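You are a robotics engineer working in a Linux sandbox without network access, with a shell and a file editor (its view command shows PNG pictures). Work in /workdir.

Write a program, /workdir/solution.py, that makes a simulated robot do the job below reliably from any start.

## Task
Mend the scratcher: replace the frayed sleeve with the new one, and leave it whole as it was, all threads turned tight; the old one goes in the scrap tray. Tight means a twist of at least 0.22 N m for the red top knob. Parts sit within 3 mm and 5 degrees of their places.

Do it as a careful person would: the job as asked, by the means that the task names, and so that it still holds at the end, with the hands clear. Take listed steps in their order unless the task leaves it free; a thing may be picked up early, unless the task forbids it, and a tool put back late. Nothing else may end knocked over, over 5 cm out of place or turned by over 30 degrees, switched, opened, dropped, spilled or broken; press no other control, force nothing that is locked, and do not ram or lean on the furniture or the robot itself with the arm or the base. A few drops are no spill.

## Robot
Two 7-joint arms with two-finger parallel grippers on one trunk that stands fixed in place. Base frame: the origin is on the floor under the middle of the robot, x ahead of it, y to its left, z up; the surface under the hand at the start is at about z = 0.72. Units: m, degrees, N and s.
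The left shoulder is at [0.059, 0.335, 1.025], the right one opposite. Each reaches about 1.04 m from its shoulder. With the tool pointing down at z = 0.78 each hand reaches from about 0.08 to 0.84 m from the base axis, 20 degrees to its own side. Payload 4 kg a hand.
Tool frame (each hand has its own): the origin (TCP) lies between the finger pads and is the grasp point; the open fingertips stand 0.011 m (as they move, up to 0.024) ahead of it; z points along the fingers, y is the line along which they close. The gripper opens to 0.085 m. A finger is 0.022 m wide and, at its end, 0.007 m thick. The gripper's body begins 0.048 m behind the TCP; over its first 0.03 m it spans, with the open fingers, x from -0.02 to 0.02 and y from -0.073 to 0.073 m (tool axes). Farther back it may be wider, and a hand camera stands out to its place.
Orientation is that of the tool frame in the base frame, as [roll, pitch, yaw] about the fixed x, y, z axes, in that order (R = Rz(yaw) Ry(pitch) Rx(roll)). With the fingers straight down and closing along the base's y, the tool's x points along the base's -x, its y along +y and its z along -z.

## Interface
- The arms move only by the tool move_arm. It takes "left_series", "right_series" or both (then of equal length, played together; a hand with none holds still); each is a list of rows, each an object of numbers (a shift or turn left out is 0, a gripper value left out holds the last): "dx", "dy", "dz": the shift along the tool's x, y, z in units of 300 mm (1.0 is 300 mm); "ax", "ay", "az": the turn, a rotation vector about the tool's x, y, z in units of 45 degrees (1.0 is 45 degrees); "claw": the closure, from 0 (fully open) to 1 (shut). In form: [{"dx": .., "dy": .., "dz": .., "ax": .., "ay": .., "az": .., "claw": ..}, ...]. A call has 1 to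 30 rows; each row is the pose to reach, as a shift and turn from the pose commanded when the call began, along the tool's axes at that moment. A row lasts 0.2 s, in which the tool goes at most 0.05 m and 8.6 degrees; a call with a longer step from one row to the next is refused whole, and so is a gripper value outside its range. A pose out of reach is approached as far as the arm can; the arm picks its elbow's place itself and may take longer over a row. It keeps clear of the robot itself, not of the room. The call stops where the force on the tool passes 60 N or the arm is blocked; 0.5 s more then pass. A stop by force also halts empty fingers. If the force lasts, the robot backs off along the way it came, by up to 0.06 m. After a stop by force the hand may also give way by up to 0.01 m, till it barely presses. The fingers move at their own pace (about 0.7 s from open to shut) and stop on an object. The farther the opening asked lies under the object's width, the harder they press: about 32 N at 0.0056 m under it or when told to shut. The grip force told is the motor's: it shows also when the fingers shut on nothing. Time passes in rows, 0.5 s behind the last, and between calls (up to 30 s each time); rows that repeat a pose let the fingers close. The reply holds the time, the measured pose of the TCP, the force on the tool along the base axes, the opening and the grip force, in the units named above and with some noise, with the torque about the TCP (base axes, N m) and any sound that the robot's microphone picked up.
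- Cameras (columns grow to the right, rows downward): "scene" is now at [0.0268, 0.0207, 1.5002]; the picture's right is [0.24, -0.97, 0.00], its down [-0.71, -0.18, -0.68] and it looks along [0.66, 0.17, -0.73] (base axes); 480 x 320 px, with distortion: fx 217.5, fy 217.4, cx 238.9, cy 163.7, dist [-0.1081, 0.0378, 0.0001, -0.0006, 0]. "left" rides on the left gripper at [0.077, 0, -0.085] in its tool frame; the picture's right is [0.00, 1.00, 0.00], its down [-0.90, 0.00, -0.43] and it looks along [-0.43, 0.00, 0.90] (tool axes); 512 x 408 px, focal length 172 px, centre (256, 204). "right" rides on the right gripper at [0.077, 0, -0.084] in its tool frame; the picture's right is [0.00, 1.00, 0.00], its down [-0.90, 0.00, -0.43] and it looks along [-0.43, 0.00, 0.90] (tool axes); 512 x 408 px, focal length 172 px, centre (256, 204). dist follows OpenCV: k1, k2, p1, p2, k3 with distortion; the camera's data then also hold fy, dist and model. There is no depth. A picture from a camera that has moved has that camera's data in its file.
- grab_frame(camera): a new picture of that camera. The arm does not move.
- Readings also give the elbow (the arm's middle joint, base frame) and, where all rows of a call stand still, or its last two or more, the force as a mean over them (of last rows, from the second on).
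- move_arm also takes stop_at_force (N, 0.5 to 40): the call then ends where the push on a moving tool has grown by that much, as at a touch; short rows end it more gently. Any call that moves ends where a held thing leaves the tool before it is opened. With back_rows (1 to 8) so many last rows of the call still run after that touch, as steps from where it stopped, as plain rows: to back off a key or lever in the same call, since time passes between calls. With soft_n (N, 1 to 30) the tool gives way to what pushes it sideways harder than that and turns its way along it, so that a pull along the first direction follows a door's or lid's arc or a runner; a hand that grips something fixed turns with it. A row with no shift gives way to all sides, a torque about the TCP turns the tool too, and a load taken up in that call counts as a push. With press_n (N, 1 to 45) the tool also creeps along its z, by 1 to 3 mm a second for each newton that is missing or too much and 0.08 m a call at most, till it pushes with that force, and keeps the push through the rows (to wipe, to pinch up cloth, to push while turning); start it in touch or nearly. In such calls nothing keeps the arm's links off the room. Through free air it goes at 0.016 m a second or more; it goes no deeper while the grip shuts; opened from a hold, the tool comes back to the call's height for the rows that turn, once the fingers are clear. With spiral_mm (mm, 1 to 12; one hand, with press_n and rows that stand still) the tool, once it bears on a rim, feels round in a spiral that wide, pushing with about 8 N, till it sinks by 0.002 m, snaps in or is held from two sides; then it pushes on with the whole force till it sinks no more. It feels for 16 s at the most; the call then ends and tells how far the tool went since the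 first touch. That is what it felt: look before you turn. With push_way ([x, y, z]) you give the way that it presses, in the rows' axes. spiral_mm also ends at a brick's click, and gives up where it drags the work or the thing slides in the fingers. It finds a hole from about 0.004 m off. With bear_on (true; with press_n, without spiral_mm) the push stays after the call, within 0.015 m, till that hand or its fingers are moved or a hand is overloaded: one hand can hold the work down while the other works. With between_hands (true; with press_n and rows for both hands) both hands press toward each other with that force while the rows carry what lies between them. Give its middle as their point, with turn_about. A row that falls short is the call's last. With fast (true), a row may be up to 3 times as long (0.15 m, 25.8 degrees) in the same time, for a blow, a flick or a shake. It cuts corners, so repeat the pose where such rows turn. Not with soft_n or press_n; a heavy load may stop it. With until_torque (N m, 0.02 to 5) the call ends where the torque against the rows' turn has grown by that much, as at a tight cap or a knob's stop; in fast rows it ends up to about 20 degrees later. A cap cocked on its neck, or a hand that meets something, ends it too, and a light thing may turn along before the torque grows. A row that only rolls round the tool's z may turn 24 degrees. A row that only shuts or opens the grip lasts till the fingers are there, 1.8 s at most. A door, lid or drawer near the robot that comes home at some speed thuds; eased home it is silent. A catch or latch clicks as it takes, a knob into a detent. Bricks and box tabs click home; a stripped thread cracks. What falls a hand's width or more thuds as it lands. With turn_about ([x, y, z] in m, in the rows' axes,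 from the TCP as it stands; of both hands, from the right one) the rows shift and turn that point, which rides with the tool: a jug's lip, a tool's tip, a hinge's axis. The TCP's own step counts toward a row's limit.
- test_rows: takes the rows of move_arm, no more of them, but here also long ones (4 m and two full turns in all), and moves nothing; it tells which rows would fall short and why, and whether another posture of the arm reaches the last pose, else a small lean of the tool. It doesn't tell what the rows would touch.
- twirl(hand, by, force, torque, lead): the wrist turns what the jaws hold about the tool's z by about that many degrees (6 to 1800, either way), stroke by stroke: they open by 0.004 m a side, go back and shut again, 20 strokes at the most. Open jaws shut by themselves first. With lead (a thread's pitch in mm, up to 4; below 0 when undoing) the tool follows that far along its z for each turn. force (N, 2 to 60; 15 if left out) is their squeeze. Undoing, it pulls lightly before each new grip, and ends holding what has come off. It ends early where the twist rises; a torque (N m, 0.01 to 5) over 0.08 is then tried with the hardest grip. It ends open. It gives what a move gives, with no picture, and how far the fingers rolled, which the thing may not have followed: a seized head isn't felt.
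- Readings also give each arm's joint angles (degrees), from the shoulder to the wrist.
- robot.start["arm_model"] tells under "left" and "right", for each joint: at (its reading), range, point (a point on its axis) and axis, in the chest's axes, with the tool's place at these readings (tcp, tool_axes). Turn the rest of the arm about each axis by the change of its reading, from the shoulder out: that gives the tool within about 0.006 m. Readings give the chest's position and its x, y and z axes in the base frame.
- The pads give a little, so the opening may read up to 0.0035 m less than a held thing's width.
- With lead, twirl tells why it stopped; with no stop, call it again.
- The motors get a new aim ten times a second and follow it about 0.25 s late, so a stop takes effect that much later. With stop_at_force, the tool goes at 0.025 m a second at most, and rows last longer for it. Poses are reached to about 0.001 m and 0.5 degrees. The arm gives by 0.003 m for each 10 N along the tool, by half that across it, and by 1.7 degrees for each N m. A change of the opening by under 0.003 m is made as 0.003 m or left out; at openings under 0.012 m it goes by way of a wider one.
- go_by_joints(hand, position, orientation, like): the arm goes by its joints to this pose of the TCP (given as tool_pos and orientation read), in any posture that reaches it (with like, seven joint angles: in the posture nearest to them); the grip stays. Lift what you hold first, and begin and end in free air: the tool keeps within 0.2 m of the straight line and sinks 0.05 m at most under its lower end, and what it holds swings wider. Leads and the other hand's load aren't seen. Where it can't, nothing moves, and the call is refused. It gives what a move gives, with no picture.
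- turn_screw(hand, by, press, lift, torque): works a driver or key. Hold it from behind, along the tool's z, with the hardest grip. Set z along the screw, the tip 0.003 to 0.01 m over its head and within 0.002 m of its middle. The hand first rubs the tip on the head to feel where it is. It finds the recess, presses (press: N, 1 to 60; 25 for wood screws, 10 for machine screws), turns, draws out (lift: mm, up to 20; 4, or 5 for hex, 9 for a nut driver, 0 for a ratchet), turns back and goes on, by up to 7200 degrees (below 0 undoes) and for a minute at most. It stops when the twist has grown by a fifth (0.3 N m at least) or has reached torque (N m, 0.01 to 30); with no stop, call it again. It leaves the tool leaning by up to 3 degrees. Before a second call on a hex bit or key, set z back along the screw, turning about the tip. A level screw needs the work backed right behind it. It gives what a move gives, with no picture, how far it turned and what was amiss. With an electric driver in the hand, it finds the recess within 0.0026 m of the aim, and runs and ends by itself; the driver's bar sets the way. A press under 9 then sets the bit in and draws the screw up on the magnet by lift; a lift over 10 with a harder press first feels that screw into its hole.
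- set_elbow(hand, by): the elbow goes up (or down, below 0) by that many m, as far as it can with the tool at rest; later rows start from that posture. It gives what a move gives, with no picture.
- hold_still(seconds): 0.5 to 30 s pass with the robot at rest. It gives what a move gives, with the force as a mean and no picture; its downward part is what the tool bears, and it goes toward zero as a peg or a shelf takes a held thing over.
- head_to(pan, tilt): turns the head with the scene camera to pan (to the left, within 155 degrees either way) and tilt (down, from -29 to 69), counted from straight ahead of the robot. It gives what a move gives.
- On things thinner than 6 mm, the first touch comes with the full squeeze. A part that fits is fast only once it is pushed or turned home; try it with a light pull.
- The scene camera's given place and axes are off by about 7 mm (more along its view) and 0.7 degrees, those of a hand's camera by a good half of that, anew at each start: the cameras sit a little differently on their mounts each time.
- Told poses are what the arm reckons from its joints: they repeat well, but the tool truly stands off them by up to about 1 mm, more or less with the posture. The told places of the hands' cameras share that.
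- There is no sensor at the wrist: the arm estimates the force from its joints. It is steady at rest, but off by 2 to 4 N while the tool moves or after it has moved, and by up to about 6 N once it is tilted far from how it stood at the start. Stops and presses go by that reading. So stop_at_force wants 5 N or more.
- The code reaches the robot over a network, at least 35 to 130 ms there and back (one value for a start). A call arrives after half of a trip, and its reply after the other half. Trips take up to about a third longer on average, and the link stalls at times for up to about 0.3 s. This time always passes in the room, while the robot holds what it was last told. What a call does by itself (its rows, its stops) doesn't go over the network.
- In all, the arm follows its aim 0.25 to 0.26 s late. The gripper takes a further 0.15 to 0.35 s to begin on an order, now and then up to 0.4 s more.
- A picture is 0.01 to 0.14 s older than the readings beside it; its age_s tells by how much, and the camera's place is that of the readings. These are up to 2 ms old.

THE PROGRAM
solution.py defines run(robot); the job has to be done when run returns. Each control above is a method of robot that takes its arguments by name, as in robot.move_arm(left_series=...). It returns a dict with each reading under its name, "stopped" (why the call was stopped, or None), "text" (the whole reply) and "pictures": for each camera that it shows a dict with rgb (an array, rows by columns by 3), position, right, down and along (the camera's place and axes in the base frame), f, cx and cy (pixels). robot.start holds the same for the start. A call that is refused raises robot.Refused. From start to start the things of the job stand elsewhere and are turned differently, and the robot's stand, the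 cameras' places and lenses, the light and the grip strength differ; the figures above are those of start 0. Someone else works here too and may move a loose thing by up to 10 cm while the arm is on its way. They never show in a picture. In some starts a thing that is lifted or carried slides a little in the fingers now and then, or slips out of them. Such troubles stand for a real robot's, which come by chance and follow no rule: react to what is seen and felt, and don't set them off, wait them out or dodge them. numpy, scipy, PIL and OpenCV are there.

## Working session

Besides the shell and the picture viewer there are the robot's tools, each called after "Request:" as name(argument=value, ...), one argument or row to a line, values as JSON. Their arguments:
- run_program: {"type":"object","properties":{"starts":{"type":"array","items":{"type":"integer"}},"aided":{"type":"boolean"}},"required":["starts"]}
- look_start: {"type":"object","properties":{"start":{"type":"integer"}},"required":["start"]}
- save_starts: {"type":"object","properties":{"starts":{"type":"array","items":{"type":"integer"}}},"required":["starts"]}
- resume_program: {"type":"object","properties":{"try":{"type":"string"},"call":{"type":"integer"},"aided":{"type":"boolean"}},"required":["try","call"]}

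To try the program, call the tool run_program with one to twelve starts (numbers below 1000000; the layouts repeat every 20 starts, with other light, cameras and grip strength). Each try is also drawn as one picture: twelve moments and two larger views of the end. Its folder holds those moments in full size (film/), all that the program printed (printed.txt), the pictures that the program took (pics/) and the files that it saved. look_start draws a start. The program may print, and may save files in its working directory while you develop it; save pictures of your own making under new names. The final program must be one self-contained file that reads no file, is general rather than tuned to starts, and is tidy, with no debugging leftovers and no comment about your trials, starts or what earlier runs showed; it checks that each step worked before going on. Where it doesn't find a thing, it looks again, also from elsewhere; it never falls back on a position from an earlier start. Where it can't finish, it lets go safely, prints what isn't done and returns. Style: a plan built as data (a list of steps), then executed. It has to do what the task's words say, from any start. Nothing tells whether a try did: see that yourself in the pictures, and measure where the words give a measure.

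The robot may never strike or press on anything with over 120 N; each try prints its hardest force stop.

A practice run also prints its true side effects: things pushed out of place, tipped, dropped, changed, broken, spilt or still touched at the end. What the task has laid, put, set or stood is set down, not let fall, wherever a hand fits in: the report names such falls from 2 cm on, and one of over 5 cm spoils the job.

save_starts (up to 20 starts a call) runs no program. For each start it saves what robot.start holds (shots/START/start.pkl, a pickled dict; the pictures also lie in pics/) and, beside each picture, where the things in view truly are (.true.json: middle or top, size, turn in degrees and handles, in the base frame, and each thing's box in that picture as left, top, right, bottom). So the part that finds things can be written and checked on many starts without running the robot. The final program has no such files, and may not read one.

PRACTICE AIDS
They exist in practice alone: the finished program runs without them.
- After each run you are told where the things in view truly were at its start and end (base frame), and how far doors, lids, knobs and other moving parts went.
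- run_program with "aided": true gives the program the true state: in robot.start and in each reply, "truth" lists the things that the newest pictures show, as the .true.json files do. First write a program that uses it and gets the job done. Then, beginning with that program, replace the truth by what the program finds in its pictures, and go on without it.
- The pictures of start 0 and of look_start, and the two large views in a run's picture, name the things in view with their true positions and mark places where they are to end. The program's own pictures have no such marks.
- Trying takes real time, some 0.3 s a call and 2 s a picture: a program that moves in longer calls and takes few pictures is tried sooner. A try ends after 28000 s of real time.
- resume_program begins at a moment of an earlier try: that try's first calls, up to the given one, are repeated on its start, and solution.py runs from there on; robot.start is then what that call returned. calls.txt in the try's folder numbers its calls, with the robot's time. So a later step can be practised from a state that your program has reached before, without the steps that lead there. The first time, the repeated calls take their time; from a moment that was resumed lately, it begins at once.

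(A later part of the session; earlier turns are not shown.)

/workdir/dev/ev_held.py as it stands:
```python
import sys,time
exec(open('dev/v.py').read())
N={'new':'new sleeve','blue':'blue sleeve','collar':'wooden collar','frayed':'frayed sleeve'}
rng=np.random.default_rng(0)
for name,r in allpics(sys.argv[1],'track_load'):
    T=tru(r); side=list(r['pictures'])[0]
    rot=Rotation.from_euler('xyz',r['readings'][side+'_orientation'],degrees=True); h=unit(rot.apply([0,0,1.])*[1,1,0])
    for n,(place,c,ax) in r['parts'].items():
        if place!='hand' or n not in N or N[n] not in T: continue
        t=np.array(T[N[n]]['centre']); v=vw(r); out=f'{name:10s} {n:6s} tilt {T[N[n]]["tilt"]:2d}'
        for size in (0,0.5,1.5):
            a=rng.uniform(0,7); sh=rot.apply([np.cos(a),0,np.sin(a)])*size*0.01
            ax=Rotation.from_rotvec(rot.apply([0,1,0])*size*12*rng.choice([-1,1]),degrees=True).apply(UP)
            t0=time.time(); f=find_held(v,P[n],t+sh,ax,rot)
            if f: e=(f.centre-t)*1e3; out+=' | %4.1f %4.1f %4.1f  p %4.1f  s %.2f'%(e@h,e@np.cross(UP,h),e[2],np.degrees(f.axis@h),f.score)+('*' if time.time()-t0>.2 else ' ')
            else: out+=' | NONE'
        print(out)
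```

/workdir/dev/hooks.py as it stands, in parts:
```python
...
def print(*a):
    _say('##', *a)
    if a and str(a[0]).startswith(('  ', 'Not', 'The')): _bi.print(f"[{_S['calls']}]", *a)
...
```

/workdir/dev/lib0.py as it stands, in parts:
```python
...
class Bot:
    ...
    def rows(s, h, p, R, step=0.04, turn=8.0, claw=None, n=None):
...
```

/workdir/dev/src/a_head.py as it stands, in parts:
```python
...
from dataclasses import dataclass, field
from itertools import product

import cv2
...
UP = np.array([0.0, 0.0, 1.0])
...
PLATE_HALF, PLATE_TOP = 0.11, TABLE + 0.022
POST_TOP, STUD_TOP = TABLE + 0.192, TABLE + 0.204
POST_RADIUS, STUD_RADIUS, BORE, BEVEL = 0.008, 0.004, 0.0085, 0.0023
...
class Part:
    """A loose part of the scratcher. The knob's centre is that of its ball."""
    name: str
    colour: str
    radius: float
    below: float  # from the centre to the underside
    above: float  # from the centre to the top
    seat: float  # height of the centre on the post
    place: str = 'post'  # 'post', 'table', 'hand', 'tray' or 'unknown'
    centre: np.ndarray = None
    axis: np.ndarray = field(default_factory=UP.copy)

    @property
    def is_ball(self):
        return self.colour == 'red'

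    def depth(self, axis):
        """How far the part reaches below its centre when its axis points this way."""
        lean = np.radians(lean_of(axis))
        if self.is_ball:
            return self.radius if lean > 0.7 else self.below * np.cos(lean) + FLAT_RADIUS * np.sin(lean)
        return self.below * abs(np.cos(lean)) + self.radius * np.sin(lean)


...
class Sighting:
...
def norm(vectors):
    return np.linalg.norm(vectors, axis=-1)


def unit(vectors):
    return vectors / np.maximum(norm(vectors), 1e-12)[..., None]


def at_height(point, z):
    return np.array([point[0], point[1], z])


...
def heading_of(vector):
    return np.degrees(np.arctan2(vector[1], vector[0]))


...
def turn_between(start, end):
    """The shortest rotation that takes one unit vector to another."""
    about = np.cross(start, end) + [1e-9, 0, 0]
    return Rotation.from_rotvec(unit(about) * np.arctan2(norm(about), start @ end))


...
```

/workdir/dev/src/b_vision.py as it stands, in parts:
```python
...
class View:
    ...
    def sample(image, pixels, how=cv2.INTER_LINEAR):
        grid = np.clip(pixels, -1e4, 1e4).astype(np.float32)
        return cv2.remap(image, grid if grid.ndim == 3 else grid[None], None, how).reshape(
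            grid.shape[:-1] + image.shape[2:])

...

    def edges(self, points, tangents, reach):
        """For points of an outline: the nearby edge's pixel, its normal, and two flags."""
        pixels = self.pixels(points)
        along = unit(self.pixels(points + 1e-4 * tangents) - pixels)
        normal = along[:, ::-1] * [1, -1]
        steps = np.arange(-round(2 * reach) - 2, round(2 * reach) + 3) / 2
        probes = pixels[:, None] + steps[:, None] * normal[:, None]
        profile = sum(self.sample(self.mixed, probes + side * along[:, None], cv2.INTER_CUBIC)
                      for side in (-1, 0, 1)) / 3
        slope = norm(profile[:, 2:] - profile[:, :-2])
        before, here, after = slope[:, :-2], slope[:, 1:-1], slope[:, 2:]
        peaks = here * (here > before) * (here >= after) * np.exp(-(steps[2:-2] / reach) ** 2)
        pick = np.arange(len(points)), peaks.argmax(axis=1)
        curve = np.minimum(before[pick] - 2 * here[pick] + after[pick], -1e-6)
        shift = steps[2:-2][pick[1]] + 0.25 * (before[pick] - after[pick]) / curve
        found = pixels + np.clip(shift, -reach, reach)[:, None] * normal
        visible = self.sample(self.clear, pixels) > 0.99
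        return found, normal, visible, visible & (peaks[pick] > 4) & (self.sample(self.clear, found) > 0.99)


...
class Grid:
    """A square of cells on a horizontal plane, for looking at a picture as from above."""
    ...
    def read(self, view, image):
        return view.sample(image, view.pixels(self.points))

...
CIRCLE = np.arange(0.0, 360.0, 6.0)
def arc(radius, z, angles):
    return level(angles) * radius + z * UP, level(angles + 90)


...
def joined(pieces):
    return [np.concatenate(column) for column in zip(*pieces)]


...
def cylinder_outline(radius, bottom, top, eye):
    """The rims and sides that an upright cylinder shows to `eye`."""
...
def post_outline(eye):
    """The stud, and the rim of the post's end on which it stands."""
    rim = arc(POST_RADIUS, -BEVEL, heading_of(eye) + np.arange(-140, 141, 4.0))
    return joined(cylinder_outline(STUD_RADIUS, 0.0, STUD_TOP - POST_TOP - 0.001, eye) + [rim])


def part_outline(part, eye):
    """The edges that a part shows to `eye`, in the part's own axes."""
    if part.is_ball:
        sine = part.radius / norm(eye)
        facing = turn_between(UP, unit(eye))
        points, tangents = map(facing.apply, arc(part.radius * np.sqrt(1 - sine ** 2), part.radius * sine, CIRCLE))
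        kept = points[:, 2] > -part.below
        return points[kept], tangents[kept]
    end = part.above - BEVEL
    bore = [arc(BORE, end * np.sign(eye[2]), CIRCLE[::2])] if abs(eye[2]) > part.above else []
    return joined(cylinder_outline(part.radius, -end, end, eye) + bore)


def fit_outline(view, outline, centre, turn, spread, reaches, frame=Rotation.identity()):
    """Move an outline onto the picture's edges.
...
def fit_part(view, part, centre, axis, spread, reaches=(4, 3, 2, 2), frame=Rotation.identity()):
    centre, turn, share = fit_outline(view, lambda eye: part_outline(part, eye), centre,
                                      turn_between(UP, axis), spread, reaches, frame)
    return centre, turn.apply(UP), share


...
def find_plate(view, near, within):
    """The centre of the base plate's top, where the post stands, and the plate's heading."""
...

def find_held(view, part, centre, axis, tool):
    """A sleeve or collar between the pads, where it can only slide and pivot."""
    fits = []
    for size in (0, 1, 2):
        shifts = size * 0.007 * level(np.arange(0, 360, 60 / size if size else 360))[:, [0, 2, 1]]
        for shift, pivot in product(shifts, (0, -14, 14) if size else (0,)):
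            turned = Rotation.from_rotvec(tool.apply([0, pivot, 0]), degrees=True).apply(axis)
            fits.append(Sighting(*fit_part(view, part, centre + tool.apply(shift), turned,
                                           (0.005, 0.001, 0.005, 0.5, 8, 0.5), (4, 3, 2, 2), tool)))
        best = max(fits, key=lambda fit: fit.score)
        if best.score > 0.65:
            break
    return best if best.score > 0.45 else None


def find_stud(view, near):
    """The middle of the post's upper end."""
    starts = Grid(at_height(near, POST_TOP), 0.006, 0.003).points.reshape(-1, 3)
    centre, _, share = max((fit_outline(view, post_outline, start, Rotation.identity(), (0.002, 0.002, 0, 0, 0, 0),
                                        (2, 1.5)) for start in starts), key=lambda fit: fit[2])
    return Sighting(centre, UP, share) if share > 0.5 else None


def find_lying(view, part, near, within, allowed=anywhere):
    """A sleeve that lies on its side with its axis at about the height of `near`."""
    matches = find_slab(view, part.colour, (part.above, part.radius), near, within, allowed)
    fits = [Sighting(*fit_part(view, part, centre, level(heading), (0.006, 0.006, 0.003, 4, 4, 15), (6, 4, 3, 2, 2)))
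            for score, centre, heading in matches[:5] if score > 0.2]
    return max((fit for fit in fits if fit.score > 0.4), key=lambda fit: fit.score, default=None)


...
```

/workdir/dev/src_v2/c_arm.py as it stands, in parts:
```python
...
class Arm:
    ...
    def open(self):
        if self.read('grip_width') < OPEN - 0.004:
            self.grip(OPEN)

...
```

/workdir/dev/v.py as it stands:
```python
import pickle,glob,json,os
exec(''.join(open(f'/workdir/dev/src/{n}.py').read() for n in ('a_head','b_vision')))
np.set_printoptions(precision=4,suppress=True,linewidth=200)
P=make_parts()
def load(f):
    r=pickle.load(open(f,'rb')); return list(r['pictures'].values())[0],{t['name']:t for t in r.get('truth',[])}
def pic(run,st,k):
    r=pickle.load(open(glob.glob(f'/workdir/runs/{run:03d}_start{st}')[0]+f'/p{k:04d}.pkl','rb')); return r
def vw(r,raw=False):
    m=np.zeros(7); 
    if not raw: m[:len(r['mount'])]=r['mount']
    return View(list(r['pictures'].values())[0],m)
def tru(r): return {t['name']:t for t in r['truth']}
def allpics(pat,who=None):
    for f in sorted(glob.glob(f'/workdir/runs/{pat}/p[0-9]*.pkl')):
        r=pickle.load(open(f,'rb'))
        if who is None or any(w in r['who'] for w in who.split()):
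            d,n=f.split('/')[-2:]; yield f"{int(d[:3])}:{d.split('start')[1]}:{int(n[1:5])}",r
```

```bash
cd /workdir && python3 - <<'EOF'
p='dev/src/b_vision.py'; s=open(p).read()
a=s.index("def find_held"); b=s.index("def find_lying")
s=s[:a]+'''def find_held(view, part, centre, axis, tool):
    """A sleeve or collar between the pads, where it can only slide and pivot."""
    shifts = tool.apply(Grid(np.zeros(3), 0.016, 0.0008).offsets.reshape(-1, 3)[:, [0, 2, 1]])
    matches = []
    for pivot in np.arange(-24, 25, 2.0):
        turn = Rotation.from_rotvec(tool.apply([0, pivot, 0]), degrees=True) * turn_between(UP, axis)
        points, tangents = map(turn.apply, part_outline(part, turn.inv().apply(view.eye - centre)))
        strength = view.strength(centre + points, tangents, shifts) - 3 * norm(shifts) - 0.002 * abs(pivot)
        matches.append((strength.max(), centre + shifts[strength.argmax()], turn.apply(UP)))
    _, centre, axis = max(matches, key=lambda match: match[0])
    found = Sighting(*fit_part(view, part, centre, axis, (0.002, 0.001, 0.002, 0.5, 2, 0.5), (1.5, 1.5), tool))
    return found if found.score > 0.5 else None


def find_stud(view, near):
    """The middle of the post's upper end."""
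    near, shifts = at_height(near, POST_TOP), Grid(np.zeros(3), 0.009, 0.0005).offsets.reshape(-1, 3)
    points, tangents = post_outline(view.eye - near)
    centre = near + shifts[view.strength(near + points, tangents, shifts).argmax()]
    centre, _, share = fit_outline(view, post_outline, centre, Rotation.identity(), (0.001, 0.001, 0, 0, 0, 0), (1.5,))
    return Sighting(centre, UP, share) if share > 0.5 else None


'''+s[b:]
s=s.replace('''    def edges(self, points, tangents, reach):
        """For points of an outline: the nearby edge's pixel, its normal, and two flags."""
        pixels = self.pixels(points)
        along = unit(self.pixels(points + 1e-4 * tangents) - pixels)
        normal = along[:, ::-1] * [1, -1]
''','''    def trace(self, points, tangents):
        """An outline's pixels, and the directions along it and across it in the picture."""
        pixels = self.pixels(points)
        along = unit(self.pixels(points + 1e-4 * tangents) - pixels)
        return pixels, along, along[:, ::-1] * [1, -1]

    def strength(self, points, tangents, shifts):
        """For each shift of an outline: how well it lies on edges, from 0 to 1."""
        normal, pixels = self.trace(points, tangents)[2], self.pixels(points + shifts[:, None])
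        slope = norm(self.sample(self.mixed, pixels + 0.7 * normal) - self.sample(self.mixed, pixels - 0.7 * normal))
        return np.mean(slope / (slope + 15), axis=1)

    def edges(self, points, tangents, reach):
        """For points of an outline: the nearby edge's pixel, its normal, and two flags."""
        pixels, along, normal = self.trace(points, tangents)
''')
s=s.replace('''    bore = [arc(BORE, end * np.sign(eye[2]), CIRCLE[::2])] if abs(eye[2]) > part.above else []
    return joined(cylinder_outline(part.radius, -end, end, eye) + bore)''','''    pieces = cylinder_outline(part.radius, -end, end, eye)
    if abs(eye[2]) > part.above:
        pieces.append(arc(BORE, end * np.sign(eye[2]), CIRCLE[::2]))
    if eye[2] > norm(eye[:2]) * part.above / BORE:  # the bore's lower end shows through it
        pieces.append(arc(BORE, -end, heading_of(-eye) + np.arange(-60, 61, 10.0)))
    return joined(pieces)''')
open(p,'w').write(s)
p='dev/src/a_head.py'; s=open(p).read()
s=s.replace("from itertools import product\n","")
open(p,'w').write(s)
EOF
sed -i "s/+('\*' if time.time()-t0>.2 else ' ')//" dev/ev_held.py
time python3 dev/ev_held.py '017_*' > /tmp/o.txt; grep collar /tmp/o.txt; grep -v collar /tmp/o.txt | cut -c1-130
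```

```text
17:0:106   collar tilt  0 |  1.7  0.6 -1.3  p -3.5  s 0.83 |  2.3  0.3 -2.5  p -6.3  s 0.76 |  2.2  0.3 -2.2  p -4.8  s 0.82
17:0:108   collar tilt  0 |  1.8  0.5 -1.7  p -3.3  s 0.87 |  1.6  0.4 -2.1  p -5.8  s 0.77 |  1.8  0.4 -2.2  p -4.8  s 0.79
17:0:164   collar tilt  0 |  0.8  0.2 -0.1  p -0.3  s 0.85 |  0.8  0.2 -0.3  p -0.9  s 0.88 |  0.7  0.2  0.0  p -0.3  s 0.86
17:1:110   collar tilt  0 |  0.5 -0.3 -1.2  p -0.6  s 0.87 |  0.6 -0.3 -1.3  p -1.0  s 0.86 |  3.8 -0.2 -6.7  p  0.2  s 0.81
17:1:112   collar tilt  0 |  0.4 -0.2 -0.7  p -0.6  s 0.84 |  0.4 -0.2 -0.7  p -0.6  s 0.84 |  0.4 -0.2 -0.7  p -0.6  s 0.85
17:12:115  collar tilt  0 |  0.8 -0.2 -0.7  p  4.0  s 0.69 |  0.8 -0.2 -0.7  p  4.0  s 0.69 |  2.5 -0.2  3.5  p -22.2  s 0.53
17:12:117  collar tilt  0 |  2.6 -0.5 -4.0  p  0.5  s 0.79 |  2.7 -0.4 -4.5  p -0.6  s 0.78 |  2.4 -0.4 -3.7  p  1.4  s 0.80
17:12:202  collar tilt  0 |  0.0 -0.1 -1.1  p  4.5  s 0.67 | -1.2 -0.5 -1.7  p -6.5  s 0.72 | -0.5 -0.6 -5.2  p -18.2  s 0.66
17:12:214  collar tilt 21 | -0.6 -0.6 -0.4  p 18.7  s 0.90 | -0.6 -0.6 -0.4  p 18.7  s 0.90 | -0.6 -0.6 -0.5  p 18.6  s 0.90
17:12:236  collar tilt  0 | -0.8 -0.2  1.0  p -2.1  s 0.77 | -0.9 -0.2  0.9  p -4.6  s 0.77 |  2.5 -0.3 -5.3  p -2.9  s 0.83
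17:19:138  collar tilt  0 |  0.6 -0.5  0.1  p -1.3  s 0.85 |  0.6 -0.2 -1.8  p -8.1  s 0.76 |  2.1  0.3 -0.8  p  3.8  s 0.73
17:19:195  collar tilt  7 |  1.4  0.0  0.2  p -8.8  s 0.82 |  1.4  0.0  0.4  p -7.9  s 0.81 |  1.4  0.0  0.3  p -8.0  s 0.81
17:2:111   collar tilt  0 |  4.4  0.2 -6.2  p -0.1  s 0.70 |  1.7  0.1  1.2  p  6.5  s 0.61 |  6.6 -0.2 -11.0  p -9.7  s 0.65
17:2:113   collar tilt  0 |  1.8 -0.2 -1.9  p  2.7  s 0.67 |  1.8 -0.2 -1.9  p  2.6  s 0.66 |  3.5 -0.2  1.9  p -25.9  s 0.51
17:2:192   collar tilt  0 |  0.5 -0.3 -0.9  p -3.8  s 0.74 |  0.8 -0.4  1.7  p  6.4  s 0.58 |  0.5 -0.2 -2.1  p -7.6  s 0.79
17:3:122   collar tilt  0 |  1.4 -0.2 -2.4  p  2.3  s 0.75 |  1.4 -0.3 -2.5  p  2.3  s 0.76 |  1.2 -0.3 -1.7  p  3.4  s 0.74
17:3:192   collar tilt  0 |  0.8 -0.1 -1.2  p  3.5  s 0.73 |  0.0 -0.2 -3.0  p -4.9  s 0.80 |  0.3 -0.2 -3.4  p -5.1  s 0.81
17:0:92    blue   tilt  0 |  1.1  0.5  0.3  p -0.2  s 0.98 |  1.1  0.5  0.3  p -0.2  s 0.98 |  1.1  0.5  0.3  p -0.2  s 0.98
17:0:123   frayed tilt  0 |  0.8  0.4 -0.3  p -0.1  s 0.94 |  0.8  0.4 -0.2  p  0.0  s 0.91 |  0.6  0.3 -0.1  p  0.2  s 0.93
17:0:145   new    tilt  0 |  0.2  0.2 -0.6  p  0.3  s 1.00 |  0.2  0.1 -0.6  p  0.3  s 1.00 |  0.1  0.2 -0.4  p  0.2  s 0.98
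17:0:182   blue   tilt  1 |  1.5 -0.1 -1.0  p  0.0  s 1.00 |  1.5 -0.1 -1.0  p  0.0  s 1.00 |  1.5 -0.1 -0.9  p -0.0  s 0.98
17:1:92    blue   tilt  0 |  1.4 -0.0 -1.3  p -0.0  s 0.96 |  1.4  0.0 -1.3  p -0.0  s 0.96 |  1.3 -0.0 -1.3  p  0.0  s 0.96
17:1:94    blue   tilt  0 |  1.3  0.3 -1.6  p  0.1  s 0.96 |  1.5  0.3 -1.7  p -0.0  s 0.96 |  1.3  0.3 -1.7  p  0.1  s 0.96
17:12:101  blue   tilt  0 | -0.9 -0.8  0.4  p -0.2  s 0.98 | -0.9 -0.8  0.4  p -0.3  s 0.98 | -0.9 -0.8  0.4  p -0.3  s 0.96
17:12:135  frayed tilt  0 |  2.2 -0.1 -1.0  p -0.0  s 0.96 |  2.2 -0.1 -0.9  p -0.0  s 0.94 |  2.2 -0.1 -0.9  p -0.0  s 0.93
17:12:183  new    tilt  0 |  0.3 -0.6  0.2  p -0.2  s 0.94 |  0.3 -0.6  0.3  p -0.2  s 0.97 |  0.2 -0.6  0.3  p -0.2  s 0.97
17:12:270  blue   tilt  0 | -0.4 -0.7 -0.1  p -0.4  s 0.89 | -0.4 -0.7 -0.1  p -0.4  s 0.89 | -0.5 -0.7  0.0  p -0.5  s 0.93
17:12:281  blue   tilt  0 |  0.1 -0.4 -0.2  p -0.7  s 1.00 |  0.0 -0.4 -0.2  p -0.7  s 1.00 |  0.3 -0.4 -0.3  p -1.1  s 1.00
17:19:122  blue   tilt  0 |  1.1 -0.7 -1.1  p -0.1  s 0.97 |  1.1 -0.7 -1.1  p -0.1  s 0.99 |  1.1 -0.7 -1.1  p -0.2  s 0.99
17:19:124  blue   tilt  0 |  0.8 -0.7 -1.0  p -0.1  s 0.96 |  0.8 -0.7 -1.0  p -0.2  s 0.95 |  0.8 -0.7 -1.0  p -0.2  s 0.96
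17:19:155  frayed tilt  0 |  0.5  0.5 -1.5  p -0.1  s 0.76 |  0.6  0.4 -1.6  p -0.2  s 0.66 |  0.7  0.5 -1.7  p -0.1  s 0.77
17:19:175  new    tilt  1 |  1.1 -0.0 -0.5  p -0.1  s 0.95 |  1.1 -0.0 -0.6  p -0.1  s 0.95 |  1.1 -0.0 -0.5  p -0.1  s 0.95
17:19:214  blue   tilt  0 |  1.3  0.6 -0.5  p -0.2  s 0.94 |  1.3  0.7 -0.6  p -0.2  s 0.97 |  1.3  0.7 -0.6  p -0.2  s 0.96
17:2:97    blue   tilt  0 |  0.8 -0.2 -1.3  p -0.3  s 0.96 |  0.8 -0.2 -1.4  p -0.3  s 0.96 |  0.8 -0.2 -1.4  p -0.3  s 0.96
17:2:130   frayed tilt  0 |  0.2 -0.6 -0.7  p -0.3  s 0.77 |  0.1 -0.6 -0.6  p -0.4  s 0.73 | -0.8 -0.1  1.2  p -1.8  s 0.62
17:2:132   frayed tilt  0 |  0.2 -0.6 -0.2  p -0.4  s 0.75 | -0.9 -0.1  1.9  p -1.8  s 0.62 | -0.9 -0.1  2.1  p -1.8  s 0.62
17:2:172   new    tilt  0 |  0.8 -0.4 -1.6  p  0.0  s 0.96 |  0.9 -0.4 -1.7  p  0.1  s 0.96 |  0.8 -0.4 -1.6  p  0.0  s 0.96
17:2:209   blue   tilt  0 |  1.1 -0.8 -1.1  p -0.5  s 0.97 |  1.1 -0.8 -1.1  p -0.4  s 0.96 |  1.1 -0.8 -1.1  p -0.4  s 0.97
17:3:98    blue   tilt  0 |  0.5 -0.7 -1.3  p  0.0  s 1.00 |  0.4 -0.7 -1.1  p  0.1  s 0.95 |  0.5 -0.7 -1.2  p  0.1  s 1.00
17:3:100   blue   tilt  0 | -0.3 -0.8 -1.2  p -0.0  s 1.00 | -0.4 -0.8 -1.1  p  0.1  s 1.00 | -0.4 -0.8 -1.2  p  0.1  s 1.00
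17:3:138   frayed tilt  0 |  0.4 -0.6 -0.4  p -0.1  s 0.92 |  0.4 -0.6 -0.3  p -0.1  s 0.92 |  0.4 -0.6 -0.4  p -0.1  s 0.92
17:3:173   new    tilt  0 |  0.3 -0.5 -0.8  p  0.0  s 0.93 |  0.3 -0.5 -0.8  p  0.0  s 0.94 |  0.6 -0.2 -1.0  p -1.0  s 0.81
17:3:220   blue   tilt  0 |  0.1 -0.9 -0.9  p -0.2  s 0.97 |  0.1 -0.9 -0.9  p -0.2  s 0.96 |  0.1 -0.9 -0.8  p -0.2  s 0.96
real	0m56.945s
user	0m57.342s
sys	0m4.324s
```

```bash
cd /workdir && cp dev/src/b_vision.py /tmp/b0.py && for V in A B C; do cp /tmp/b0.py dev/src/b_vision.py; python3 - $V <<'EOF'
import sys
p='dev/src/b_vision.py'; s=open(p).read(); V=sys.argv[1]
near="heading_of(eye) + np.arange(-72, 73, 6.0)"
far="heading_of(-eye) + np.arange(-102, 103, 6.0)"
add={'A':f"        pieces[0] = arc(part.radius, end, {far})\n",
 'B':f"        pieces.append(arc(part.radius - 0.0017, part.above, {near}))\n",
 'C':f"        pieces[0] = arc(part.radius, end, {far})\n        pieces.append(arc(part.radius - 0.0017, part.above, {near}))\n        pieces.append(arc(0.0103, part.above, CIRCLE[::3]))\n"}[V]
s=s.replace("    if eye[2] > norm(eye[:2]) * part.above / BORE:  # the bore's lower end shows through it\n","    if eye[2] > norm(eye[:2]) * part.above / BORE:  # the bore's lower end shows through it\n"+add)
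open(p,'w').write(s)
EOF
echo $V; sed "s/n not in N or/n!='collar' or/" dev/ev_held.py > /tmp/e.py; python3 /tmp/e.py '017_*'; done; cp /tmp/b0.py dev/src/b_vision.py
```

```text
A
17:0:106   collar tilt  0 |  1.6  0.5 -1.1  p -3.7  s 0.88 |  2.4  0.4 -1.1  p  0.7  s 0.80 |  2.5  0.4 -1.5  p -0.4  s 0.82
17:0:108   collar tilt  0 |  1.7  0.4 -1.7  p -3.7  s 0.89 |  1.7  0.4 -1.6  p -3.6  s 0.89 |  1.9  0.4 -2.0  p -3.7  s 0.85
17:0:164   collar tilt  0 |  0.8  0.2 -0.0  p  0.1  s 0.89 |  0.7  0.2  0.4  p  1.4  s 0.93 |  0.7  0.2  0.3  p  1.4  s 0.93
17:1:110   collar tilt  0 |  0.5 -0.3 -1.1  p -0.5  s 0.88 |  0.5 -0.3 -1.2  p -0.4  s 0.88 |  4.4 -0.1 -6.1  p -20.0  s 0.65
17:1:112   collar tilt  0 |  0.4 -0.2 -0.5  p -0.5  s 0.88 |  0.3 -0.2 -0.4  p  0.2  s 0.88 |  0.4 -0.2 -0.6  p -0.5  s 0.88
17:12:115  collar tilt  0 |  0.1 -0.5 -0.8  p -0.3  s 0.73 |  0.8  0.3  2.2  p -23.3  s 0.54 |  1.6 -0.3  2.4  p 15.5  s 0.64
17:12:117  collar tilt  0 | -0.3 -0.3  0.6  p -0.1  s 0.79 | NONE |  0.2 -0.2  5.3  p -20.6  s 0.53
17:12:202  collar tilt  0 | -1.2 -0.7  0.0  p -0.1  s 0.78 | -1.3 -0.8  0.7  p -1.6  s 0.73 |  3.0 -0.5 -4.5  p -26.9  s 0.73
17:12:214  collar tilt 21 | -0.5 -0.5 -0.6  p 18.0  s 0.86 | -0.6 -0.5 -0.6  p 18.1  s 0.86 | NONE
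17:12:236  collar tilt  0 | -0.6 -0.3 -0.0  p -0.0  s 0.85 |  2.7 -0.3 -3.0  p -25.3  s 0.87 |  2.2 -0.3  0.3  p 13.4  s 0.71
17:19:138  collar tilt  0 |  0.7 -0.5  0.0  p -2.0  s 0.87 |  0.6 -0.5  0.2  p -1.3  s 0.86 |  2.7  0.1  2.4  p 17.0  s 0.66
17:19:195  collar tilt  7 |  1.3  0.1  0.7  p -6.5  s 0.83 |  4.6  0.2 -6.1  p -8.6  s 0.79 |  1.1  0.2 -1.1  p -29.9  s 0.78
17:2:111   collar tilt  0 |  1.1  0.0 -0.3  p -1.1  s 0.73 |  5.7  0.1 -7.2  p  6.4  s 0.67 | -3.9  0.0 15.9  p -15.5  s 0.56
17:2:113   collar tilt  0 |  1.3 -0.4 -2.2  p -0.2  s 0.69 |  5.3  0.0 -9.8  p -25.0  s 0.67 |  2.5 -0.2  1.4  p 15.3  s 0.66
17:2:192   collar tilt  0 |  0.6 -0.4 -0.5  p -0.9  s 0.85 |  0.6 -0.4 -0.5  p -0.2  s 0.84 |  5.0 -0.2 -5.9  p -28.1  s 0.78
17:3:122   collar tilt  0 |  0.9 -0.4 -2.7  p -0.4  s 0.81 |  0.9 -0.5 -3.1  p -2.1  s 0.82 |  0.8  0.2  1.8  p -30.1  s 0.63
17:3:192   collar tilt  0 | -0.8 -0.8 -0.6  p -1.5  s 0.89 | -0.7 -0.6 -1.4  p -3.3  s 0.93 |  1.9 -0.4 -3.2  p -22.1  s 0.67
B
17:0:106   collar tilt  0 |  1.7  0.8 -0.1  p -0.1  s 0.89 |  1.6  0.9  0.1  p  0.1  s 0.91 |  1.7  0.8 -0.3  p -0.6  s 0.92
17:0:108   collar tilt  0 |  2.1  0.4 -1.5  p -1.2  s 0.85 |  1.7  0.7 -0.5  p -0.4  s 0.92 |  2.1  0.4 -2.0  p -2.5  s 0.84
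17:0:164   collar tilt  0 |  0.8  0.2 -0.1  p  0.4  s 0.88 |  0.8  0.2 -0.0  p  0.4  s 0.90 |  0.8  0.2 -0.1  p  0.4  s 0.88
17:1:110   collar tilt  0 |  0.6 -0.3 -1.2  p -0.2  s 0.87 |  0.6 -0.3 -1.3  p -0.2  s 0.88 |  0.7 -0.3 -1.5  p -1.1  s 0.87
17:1:112   collar tilt  0 |  0.5 -0.2 -0.8  p -0.3  s 0.87 |  0.5 -0.2 -0.8  p -0.4  s 0.87 |  0.5 -0.2 -0.8  p -0.4  s 0.87
17:12:115  collar tilt  0 | -0.7 -0.9  0.8  p -0.5  s 0.82 | -0.4 -0.7  0.1  p -2.2  s 0.76 | -0.3 -0.6 -0.5  p -1.5  s 0.78
17:12:117  collar tilt  0 | -0.4 -0.4  1.2  p -0.6  s 0.82 | -0.4 -0.4  1.0  p -1.1  s 0.82 |  0.1 -0.3 -0.1  p -2.9  s 0.81
17:12:202  collar tilt  0 | -1.3 -0.8  0.8  p -0.6  s 0.80 | -1.3 -0.8  0.8  p -1.1  s 0.79 |  2.8 -0.6 -4.6  p -23.3  s 0.58
17:12:214  collar tilt 21 | -0.8 -0.7 -0.0  p 19.0  s 0.89 | -0.6 -0.6 -0.4  p 19.0  s 0.87 | NONE
17:12:236  collar tilt  0 | -0.7 -0.3  1.0  p -1.4  s 0.81 | -0.7 -0.3  1.1  p -1.4  s 0.81 | -0.7 -0.3  1.0  p -1.4  s 0.81
17:19:138  collar tilt  0 |  0.7 -0.5  0.1  p -0.8  s 0.88 |  0.7 -0.5  0.0  p -0.9  s 0.88 |  0.7 -0.5  0.1  p -0.8  s 0.88
17:19:195  collar tilt  7 |  1.5  0.0  0.3  p -7.5  s 0.83 |  1.5  0.0  0.3  p -7.5  s 0.84 |  1.5  0.0  0.1  p -8.3  s 0.83
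17:2:111   collar tilt  0 |  1.2  0.0 -0.5  p -0.8  s 0.78 |  1.2  0.0 -0.7  p -0.8  s 0.78 |  1.3  0.0 -0.7  p -1.5  s 0.76
17:2:113   collar tilt  0 |  0.9 -0.5 -2.1  p -2.2  s 0.71 |  0.8 -0.5 -2.0  p -2.1  s 0.71 |  1.0 -0.5 -2.4  p -2.2  s 0.67
17:2:192   collar tilt  0 |  0.7 -0.5 -0.6  p -0.7  s 0.83 |  0.7 -0.5 -0.6  p -0.7  s 0.83 |  0.8 -0.5 -0.9  p -1.2  s 0.83
17:3:122   collar tilt  0 | -0.0 -0.8 -1.8  p -1.4  s 0.88 |  1.2 -0.4 -4.2  p -3.9  s 0.80 | NONE
17:3:192   collar tilt  0 | -0.8 -0.8 -0.4  p -0.4  s 0.94 | -0.2 -0.6 -1.7  p -2.2  s 0.88 | -0.1 -0.5 -2.0  p -2.6  s 0.88
C
17:0:106   collar tilt  0 |  1.7  0.9 -0.0  p  0.1  s 0.93 |  2.3  0.5 -1.3  p -0.7  s 0.83 |  2.4  0.5 -1.4  p -0.8  s 0.82
17:0:108   collar tilt  0 |  2.0  0.6 -1.0  p -0.6  s 0.89 |  1.8  0.8 -0.6  p -0.3  s 0.92 |  2.4  0.5 -1.9  p -1.8  s 0.86
17:0:164   collar tilt  0 |  0.9  0.2 -0.2  p  0.6  s 0.93 |  0.9  0.2 -0.2  p  0.6  s 0.93 |  0.8  0.2  0.0  p  0.6  s 0.94
17:1:110   collar tilt  0 |  0.6 -0.3 -1.4  p -0.1  s 0.86 |  0.6 -0.3 -1.4  p -0.0  s 0.87 |  0.8 -0.3 -1.7  p -1.1  s 0.84
17:1:112   collar tilt  0 |  0.5 -0.2 -0.9  p -0.2  s 0.87 |  0.5 -0.2 -0.8  p -0.2  s 0.87 |  0.5 -0.2 -0.8  p -0.2  s 0.87
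17:12:115  collar tilt  0 | -0.7 -0.9  0.7  p -0.1  s 0.83 | -0.7 -0.9  0.8  p -0.9  s 0.83 | -0.6 -0.8  0.4  p -0.3  s 0.84
17:12:117  collar tilt  0 | -0.4 -0.4  0.6  p -0.3  s 0.85 | -0.3 -0.4  0.7  p -0.9  s 0.85 |  0.6 -0.4 -1.0  p -3.8  s 0.82
17:12:202  collar tilt  0 | -1.3 -0.8  0.3  p -0.5  s 0.83 | -1.3 -0.8  0.6  p -1.0  s 0.81 | -1.1 -0.7 -0.2  p -0.9  s 0.83
17:12:214  collar tilt 21 | -0.7 -0.6 -0.3  p 18.9  s 0.89 | -0.6 -0.6 -0.4  p 18.8  s 0.91 | NONE
17:12:236  collar tilt  0 | -0.7 -0.3  0.8  p -0.9  s 0.86 | -0.7 -0.3  0.9  p -1.5  s 0.86 | -0.7 -0.3  0.6  p -0.7  s 0.85
17:19:138  collar tilt  0 |  0.8 -0.5 -0.0  p -0.8  s 0.86 |  0.7 -0.5  0.1  p -0.8  s 0.87 |  0.7 -0.5  0.0  p -0.8  s 0.86
17:19:195  collar tilt  7 |  1.5  0.1  0.2  p -7.5  s 0.81 |  1.5  0.0  0.1  p -7.6  s 0.82 |  1.6  0.0 -0.0  p -8.3  s 0.82
17:2:111   collar tilt  0 |  1.2  0.0 -0.5  p -0.6  s 0.79 |  1.3  0.0 -0.8  p -0.7  s 0.80 |  1.3  0.0 -0.8  p -1.2  s 0.80
17:2:113   collar tilt  0 |  0.6 -0.6 -1.3  p -0.7  s 0.73 |  2.0 -0.6 -4.0  p -5.7  s 0.67 |  0.7 -0.6 -1.4  p -0.5  s 0.72
17:2:192   collar tilt  0 |  0.7 -0.5 -0.7  p -0.7  s 0.88 |  0.7 -0.5 -0.6  p -0.2  s 0.87 |  0.8 -0.4 -0.9  p -1.1  s 0.86
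17:3:122   collar tilt  0 |  0.2 -0.9 -2.0  p -1.4  s 0.89 |  0.9 -0.6 -3.3  p -2.8  s 0.81 | -0.2 -1.0 -1.2  p -0.7  s 0.88
17:3:192   collar tilt  0 | -0.7 -0.8 -0.5  p -0.3  s 0.92 | -0.2 -0.7 -1.5  p -1.5  s 0.87 |  1.4 -0.4 -4.9  p -6.1  s 0.82
```

```bash
cd /workdir && python3 - <<'EOF'
p='dev/src/b_vision.py'; s=open(p).read()
s=s.replace('''    if eye[2] > norm(eye[:2]) * part.above / BORE:  # the bore's lower end shows through it
        pieces.append(arc(BORE, -end, heading_of(-eye) + np.arange(-60, 61, 10.0)))
''','''    if part.is_thin and eye[2] > norm(eye[:2]):  # its sharp bevel shows, and its bore's lower end
        pieces += [arc(part.radius - 0.0017, part.above, heading_of(eye) + np.arange(-72, 73, 6.0)),
                   arc(BORE, -end, heading_of(-eye) + np.arange(-60, 61, 10.0))]
''')
open(p,'w').write(s)
p='dev/src/a_head.py'; s=open(p).read()
s=s.replace('''    def depth(self, axis):''','''    @property
    def is_thin(self):
        return self.above < 0.01

    def depth(self, axis):''')
open(p,'w').write(s)
EOF
cut -c1-110 runs/020_start19/printed.txt | head -42; ls runs/018_start2; cut -c1-140 runs/018_start2/printed.txt | head -30
```

```text
tilt 0 rel 0.0 base -13.0 w 0.0643 F [0.  0.4 0.9]
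open cw [-0.12, -0.2, -0.14, -0.05, -0.09]
cw [0.14, 0.18, 0.03, 0.07, 0.1] rel -1.0 base -13.0 w 0.046 F [0.2 3.2 0.6]
cw [0.27, 0.36, 0.44, 0.52, 0.45] rel -10.0 base -13.0 w 0.0464 F [-2.5  2.3  1.7]
cw [0.54, 0.48, 0.36, 0.5, 0.42] rel -13.0 base -13.0 w 0.0476 F [ 0.3  2.5 -0.2]
cw [0.3, 0.24, 0.12, 0.06, -0.03] rel -13.0 base -13.0 w 0.0467 F [1.2 2.4 0.7]
cw [-0.03, 0.14, 0.36, 0.41, 0.33] rel -13.0 base -13.0 w 0.0472 F [ 1.6  3.  -0.6]
open ccw [-0.08, -0.06, -0.02]
ccw [-0.24, -0.55, -0.43, -0.33, -0.44] rel -5.0 base -13.0 w 0.0464 F [1.8 3.1 1.1]
ccw [-0.22, -0.31, -0.17, -0.07, -0.09] rel 8.0 base -13.0 w 0.0464 F [1.  3.4 0.5]
ccw [-0.1, -0.11, -0.09, -0.09, -0.15] rel 20.0 base -13.0 w 0.0464 F [3.3 2.2 0.4]
ccw [-0.11, -0.23, -0.21, -0.1, -0.13] rel 33.0 base -13.0 w 0.0464 F [ 2.8  2.6 -0.3]
ccw [-0.15, -0.26, -0.19, -0.08, -0.16] rel 46.0 base -13.0 w 0.0464 F [2.9 3.1 0.1]
tilt 35 rel 46.0 base -13.0 w 0.064 F [-2.3 -0.4  1.7]
open cw [-0.38, -0.36, -0.13, -0.38, -0.26]
cw [-0.29, -0.28, -0.29, -0.18, -0.11] rel 34.0 base -13.0 w 0.0472 F [ 2.2 -0.7  0. ]
cw [-0.37, -0.02, -0.07, -0.19, -0.22] rel 22.0 base -13.0 w 0.0467 F [ 0.7 -3.   0.7]
cw [-0.1, -0.06, 0.11, 0.1, 0.04] rel 12.0 base -13.0 w 0.0464 F [ 1.4 -1.9  0.5]
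cw [0.17, 0.2, -0.02, 0.06, 0.42] rel 2.0 base -13.0 w 0.0464 F [ 0.3 -2.5 -0.1]
cw [0.03, 0.04, 0.28, 0.37, 0.25] rel -9.0 base -13.0 w 0.0464 F [-0.6 -2.8 -0.2]
open ccw [-0.13, -0.06, -0.03]
ccw [-0.44, -0.49, -0.27, -0.32, -0.23] rel 4.0 base -13.0 w 0.0467 F [-0.4  0.2  0.5]
ccw [-0.16, -0.08, -0.13, -0.29, -0.42] rel 16.0 base -13.0 w 0.0467 F [-1.1 -0.6 -0.9]
ccw [-0.26, -0.25, -0.27, -0.37, -0.44] rel 29.0 base -13.0 w 0.0467 F [-1.6 -1.5  0.6]
ccw [-0.4, -0.44, -0.42, -0.41, -0.4] rel 41.0 base -13.0 w 0.0467 F [-1.9 -1.5  0.2]
ccw [-0.36, -0.26, -0.26, -0.36, -0.23] rel 55.0 base -13.0 w 0.0467 F [-1.1 -4.   0.5]
tilt 15 rel 55.0 base -13.0 w 0.0643 F [-0.7 -0.8  1.1]
open cw [-0.12, -0.31, -0.02, -0.11, -0.1]
cw [-0.27, -0.23, -0.3, -0.18, -0.04] rel 42.0 base -13.0 w 0.0467 F [ 0.3 -0.3  0.7]
cw [-0.1, -0.16, -0.25, -0.25, -0.11] rel 30.0 base -13.0 w 0.0467 F [-1.4  0.8  1.2]
cw [-0.23, -0.15, -0.01, -0.24, -0.16] rel 17.0 base -13.0 w 0.0467 F [-0.2 -0.2  0.8]
cw [-0.11, 0.12, -0.28, 0.04, 0.23] rel 5.0 base -13.0 w 0.0464 F [-0.3 -1.  -0.3]
cw [0.3, 0.3, 0.32, 0.25, 0.12] rel -7.0 base -13.0 w 0.0464 F [-1.7 -1.2  2.1]
open ccw [-0.04, 0.03, -0.14]
ccw [-0.44, -0.11, -0.32, -0.34, -0.28] rel 5.0 base -13.0 w 0.0464 F [ 0.1 -0.6 -0.2]
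ccw [-0.3, -0.39, -0.27, -0.13, -0.14] rel 18.0 base -13.0 w 0.0464 F [-0.2 -1.   0.6]
ccw [-0.06, -0.06, -0.21, -0.22, -0.09] rel 31.0 base -13.0 w 0.0464 F [ 0.4 -1.9  0.4]
ccw [-0.14, -0.18, -0.25, -0.16, -0.15] rel 43.0 base -13.0 w 0.0464 F [-1.5 -1.5  0.8]
ccw [-0.31, -0.18, -0.11, -0.08, -0.21] rel 56.0 base -13.0 w 0.0464 F [-1.2 -2.2  1.7]
calls.txt
film
film.png
log.txt
p0001.pkl
p0006.pkl
p0009.pkl
p0012.pkl
p0015.pkl
p0018.pkl
p0021.pkl
p0024.pkl
p0027.pkl
p0030.pkl
p0033.pkl
p0036.pkl
p0039.pkl
p0042.pkl
p0045.pkl
p0048.pkl
p0051.pkl
p0054.pkl
p0057.pkl
p0060.pkl
p0063.pkl
p0066.pkl
p0069.pkl
p0072.pkl
p0077.pkl
p0080.pkl
p0083.pkl
p0086.pkl
p0089.pkl
p0092.pkl
p0095.pkl
p0098.pkl
p0101.pkl
p0104.pkl
p0107.pkl
p0110.pkl
p0113.pkl
p0116.pkl
p0119.pkl
p0122.pkl
p0125.pkl
p0128.pkl
p0131.pkl
p0134.pkl
p0137.pkl
p0140.pkl
p0143.pkl
p0146.pkl
p0149.pkl
p0152.pkl
p0155.pkl
pics
printed.txt
solution.py
start (-174.0, -147.0, -161.0) 0.21
pinch 0.0475 0.17 0.08
0 hand -171.9 Tz 0.34 0.32 0.0475 (-175.0, -147.0, -161.0)
1 hand -173.1 Tz 0.55 0.13 0.0475 (-177.0, -147.0, -161.0)
2 hand -174.8 Tz 0.25 0.29 0.0475 (-178.0, -147.0, -161.0)
3 hand -176.0 Tz 0.57 0.38 0.0475 (-179.0, -147.0, -161.0)
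4 hand -177.5 Tz 0.35 0.26 0.0475 (179.0, -147.0, -161.0)
5 hand -178.9 Tz 0.44 0.47 0.0475 (178.0, -147.0, -161.0)
6 hand 179.3 Tz 0.35 0.28 0.0475 (176.0, -147.0, -161.0)
7 hand 177.7 Tz 0.33 0.24 0.0475 (175.0, -147.0, -161.0)
8 hand 176.4 Tz 0.39 0.42 0.0475 (174.0, -147.0, -161.0)
9 hand 175.2 Tz 0.59 0.48 0.0475 (172.0, -147.0, -161.0)
10 hand 173.9 Tz 0.63 0.59 0.0475 (172.0, -147.0, -161.0)
11 hand 172.3 Tz 0.61 0.42 0.0475 (171.0, -147.0, -161.0)
12 hand 170.6 Tz 0.6 0.51 0.0475 (171.0, -147.0, -161.0)
13 hand 168.9 Tz 0.49 0.39 0.0475 (170.0, -147.0, -161.0)
14 hand 167.3 Tz 0.41 0.4 0.0475 (170.0, -147.0, -161.0)
15 hand 166.0 Tz 0.55 0.55 0.0475 (170.0, -147.0, -161.0)
16 hand 164.5 Tz 0.48 0.47 0.0472 (170.0, -147.0, -161.0)
17 hand 162.8 Tz 0.4 0.31 0.0472 (170.0, -147.0, -161.0)
18 hand 161.2 Tz 0.36 0.36 0.0472 (170.0, -147.0, -161.0)
19 hand 159.6 Tz 0.38 0.3 0.0468 (170.0, -147.0, -161.0)
20 hand 157.8 Tz 0.35 0.21 0.0464 (170.0, -147.0, -161.0)
21 hand 156.7 Tz 0.43 0.35 0.0464 (170.0, -147.0, -161.0)
open 0.15 0.15 (170.0, -147.0, -161.0)
pinch 0.0464 0.24 0.14
0 hand 157.0 Tz -0.28 -0.18 0.0464 (171.0, -147.0, -161.0)
1 hand 158.2 Tz -0.32 -0.37 0.0464 (172.0, -147.0, -161.0)
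2 hand 159.8 Tz -0.49 -0.28 0.0464 (173.0, -147.0, -161.0)
3 hand 161.3 Tz -0.25 -0.16 0.0464 (175.0, -147.0, -161.0)
```

```bash
cd /workdir && cat > dev/ev_plate.py <<'EOF'
import sys
exec(open('dev/v.py').read())
rng=np.random.default_rng(0); rows=[]; st=[]
for name,r in allpics(sys.argv[1],'track see_post'):
    if 'scene' in r['pictures']: continue
    T=tru(r); side=list(r['pictures'])[0]
    if 'scratcher base' not in T or any(p[0]=='hand' for p in r['parts'].values()): continue
    t=at_height(T['scratcher base']['centre'],PLATE_TOP); pos=np.array(r['readings'][side+'_tool_pos'])
    if norm((pos-t)[:2])>0.16 or norm((r['post']-t)[:2])>0.02: continue
    v=vw(r); px=v.pixels(t+UP*0.1)
    if abs(px[0]-256)>25: continue
    p=find_plate(v,t,0.12)
    rows.append((name,norm((pos-t)[:2]),pos[2],*((norm((p[0]-t)[:2])*1e3,p[2],p[3]) if p else (np.nan,0,0))))
    top=at_height(t,POST_TOP)
    if r['parts']['knob'][0]!='post' and norm(top-v.eye)<0.17 and v.eye[2]>0.98:
        f=find_stud(v,top+rng.normal(size=3)*0.003); st.append((name,round(norm(top-v.eye),2),f and np.round((f.centre-top)[:2]*1e3,1),f and round(f.score,2)))
a=np.array([x[1:] for x in rows])
for nm,m in (('grasp',a[:,0]<0.03),('low',(a[:,0]>0.03)&(a[:,1]<0.95)),('high',(a[:,0]>0.03)&(a[:,1]>0.95))):
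    b=a[m]; print(nm,len(b),'miss',np.isnan(b[:,2]).sum(),np.nanpercentile(b[:,2],[50,90,100]).round(1))
for x in rows:
    if x[3]>4.5: print(x[0],np.round(x[1:],2))
for x in st: print(*x)
EOF
time python3 dev/ev_plate.py '017_*'
```

```text
grasp 61 miss 9 [1.3 3.3 5.3]
low 34 miss 12 [1.5 2.7 3. ]
high 64 miss 1 [2.4 4.2 5.2]
17:1:102 [0.11 0.97 5.07 0.66 0.7 ]
17:1:125 [0.   0.8  5.3  0.42 0.65]
17:19:131 [0.11 0.97 5.01 0.51 0.63]
17:19:185 [0.11 0.97 5.16 0.47 0.61]
17:19:205 [0.1  0.97 4.64 0.5  0.63]
17:0:87 0.14 [ 0.8 -0.3] 0.86
17:0:89 0.09 [0.8 0.1] 0.87
17:0:188 0.14 [-0.5  1.7] 0.93
17:0:198 0.16 [ 0.9 -0.8] 0.79
17:1:86 0.14 [ 0.3 -0.6] 0.93
17:1:88 0.09 [ 0.3 -0.2] 0.92
17:12:96 0.15 [0.2 0.3] 0.65
17:12:98 0.09 [ 1.1 -0.8] 0.87
17:19:116 0.14 [-0.4 -0.8] 0.98
17:19:118 0.09 [-0.1 -0.3] 0.97
17:19:222 0.15 [0.1 0. ] 0.97
17:2:91 0.15 [ 0.4 -1.8] 0.96
17:2:93 0.09 [ 0.6 -0.9] 0.93
17:2:215 0.14 [ 0.4 -1.6] 0.94
17:2:225 0.16 [1.  0.9] 0.76
17:2:302 0.16 [0.8 0.4] 0.73
17:3:92 0.15 [-0.1 -2. ] 0.98
17:3:94 0.09 [-0.1 -1.5] 0.95
17:3:226 0.15 [-0.8  1.1] 0.9
17:3:237 0.16 [0.4 0.3] 0.75
real	0m11.099s
user	0m11.156s
sys	0m0.168s
```

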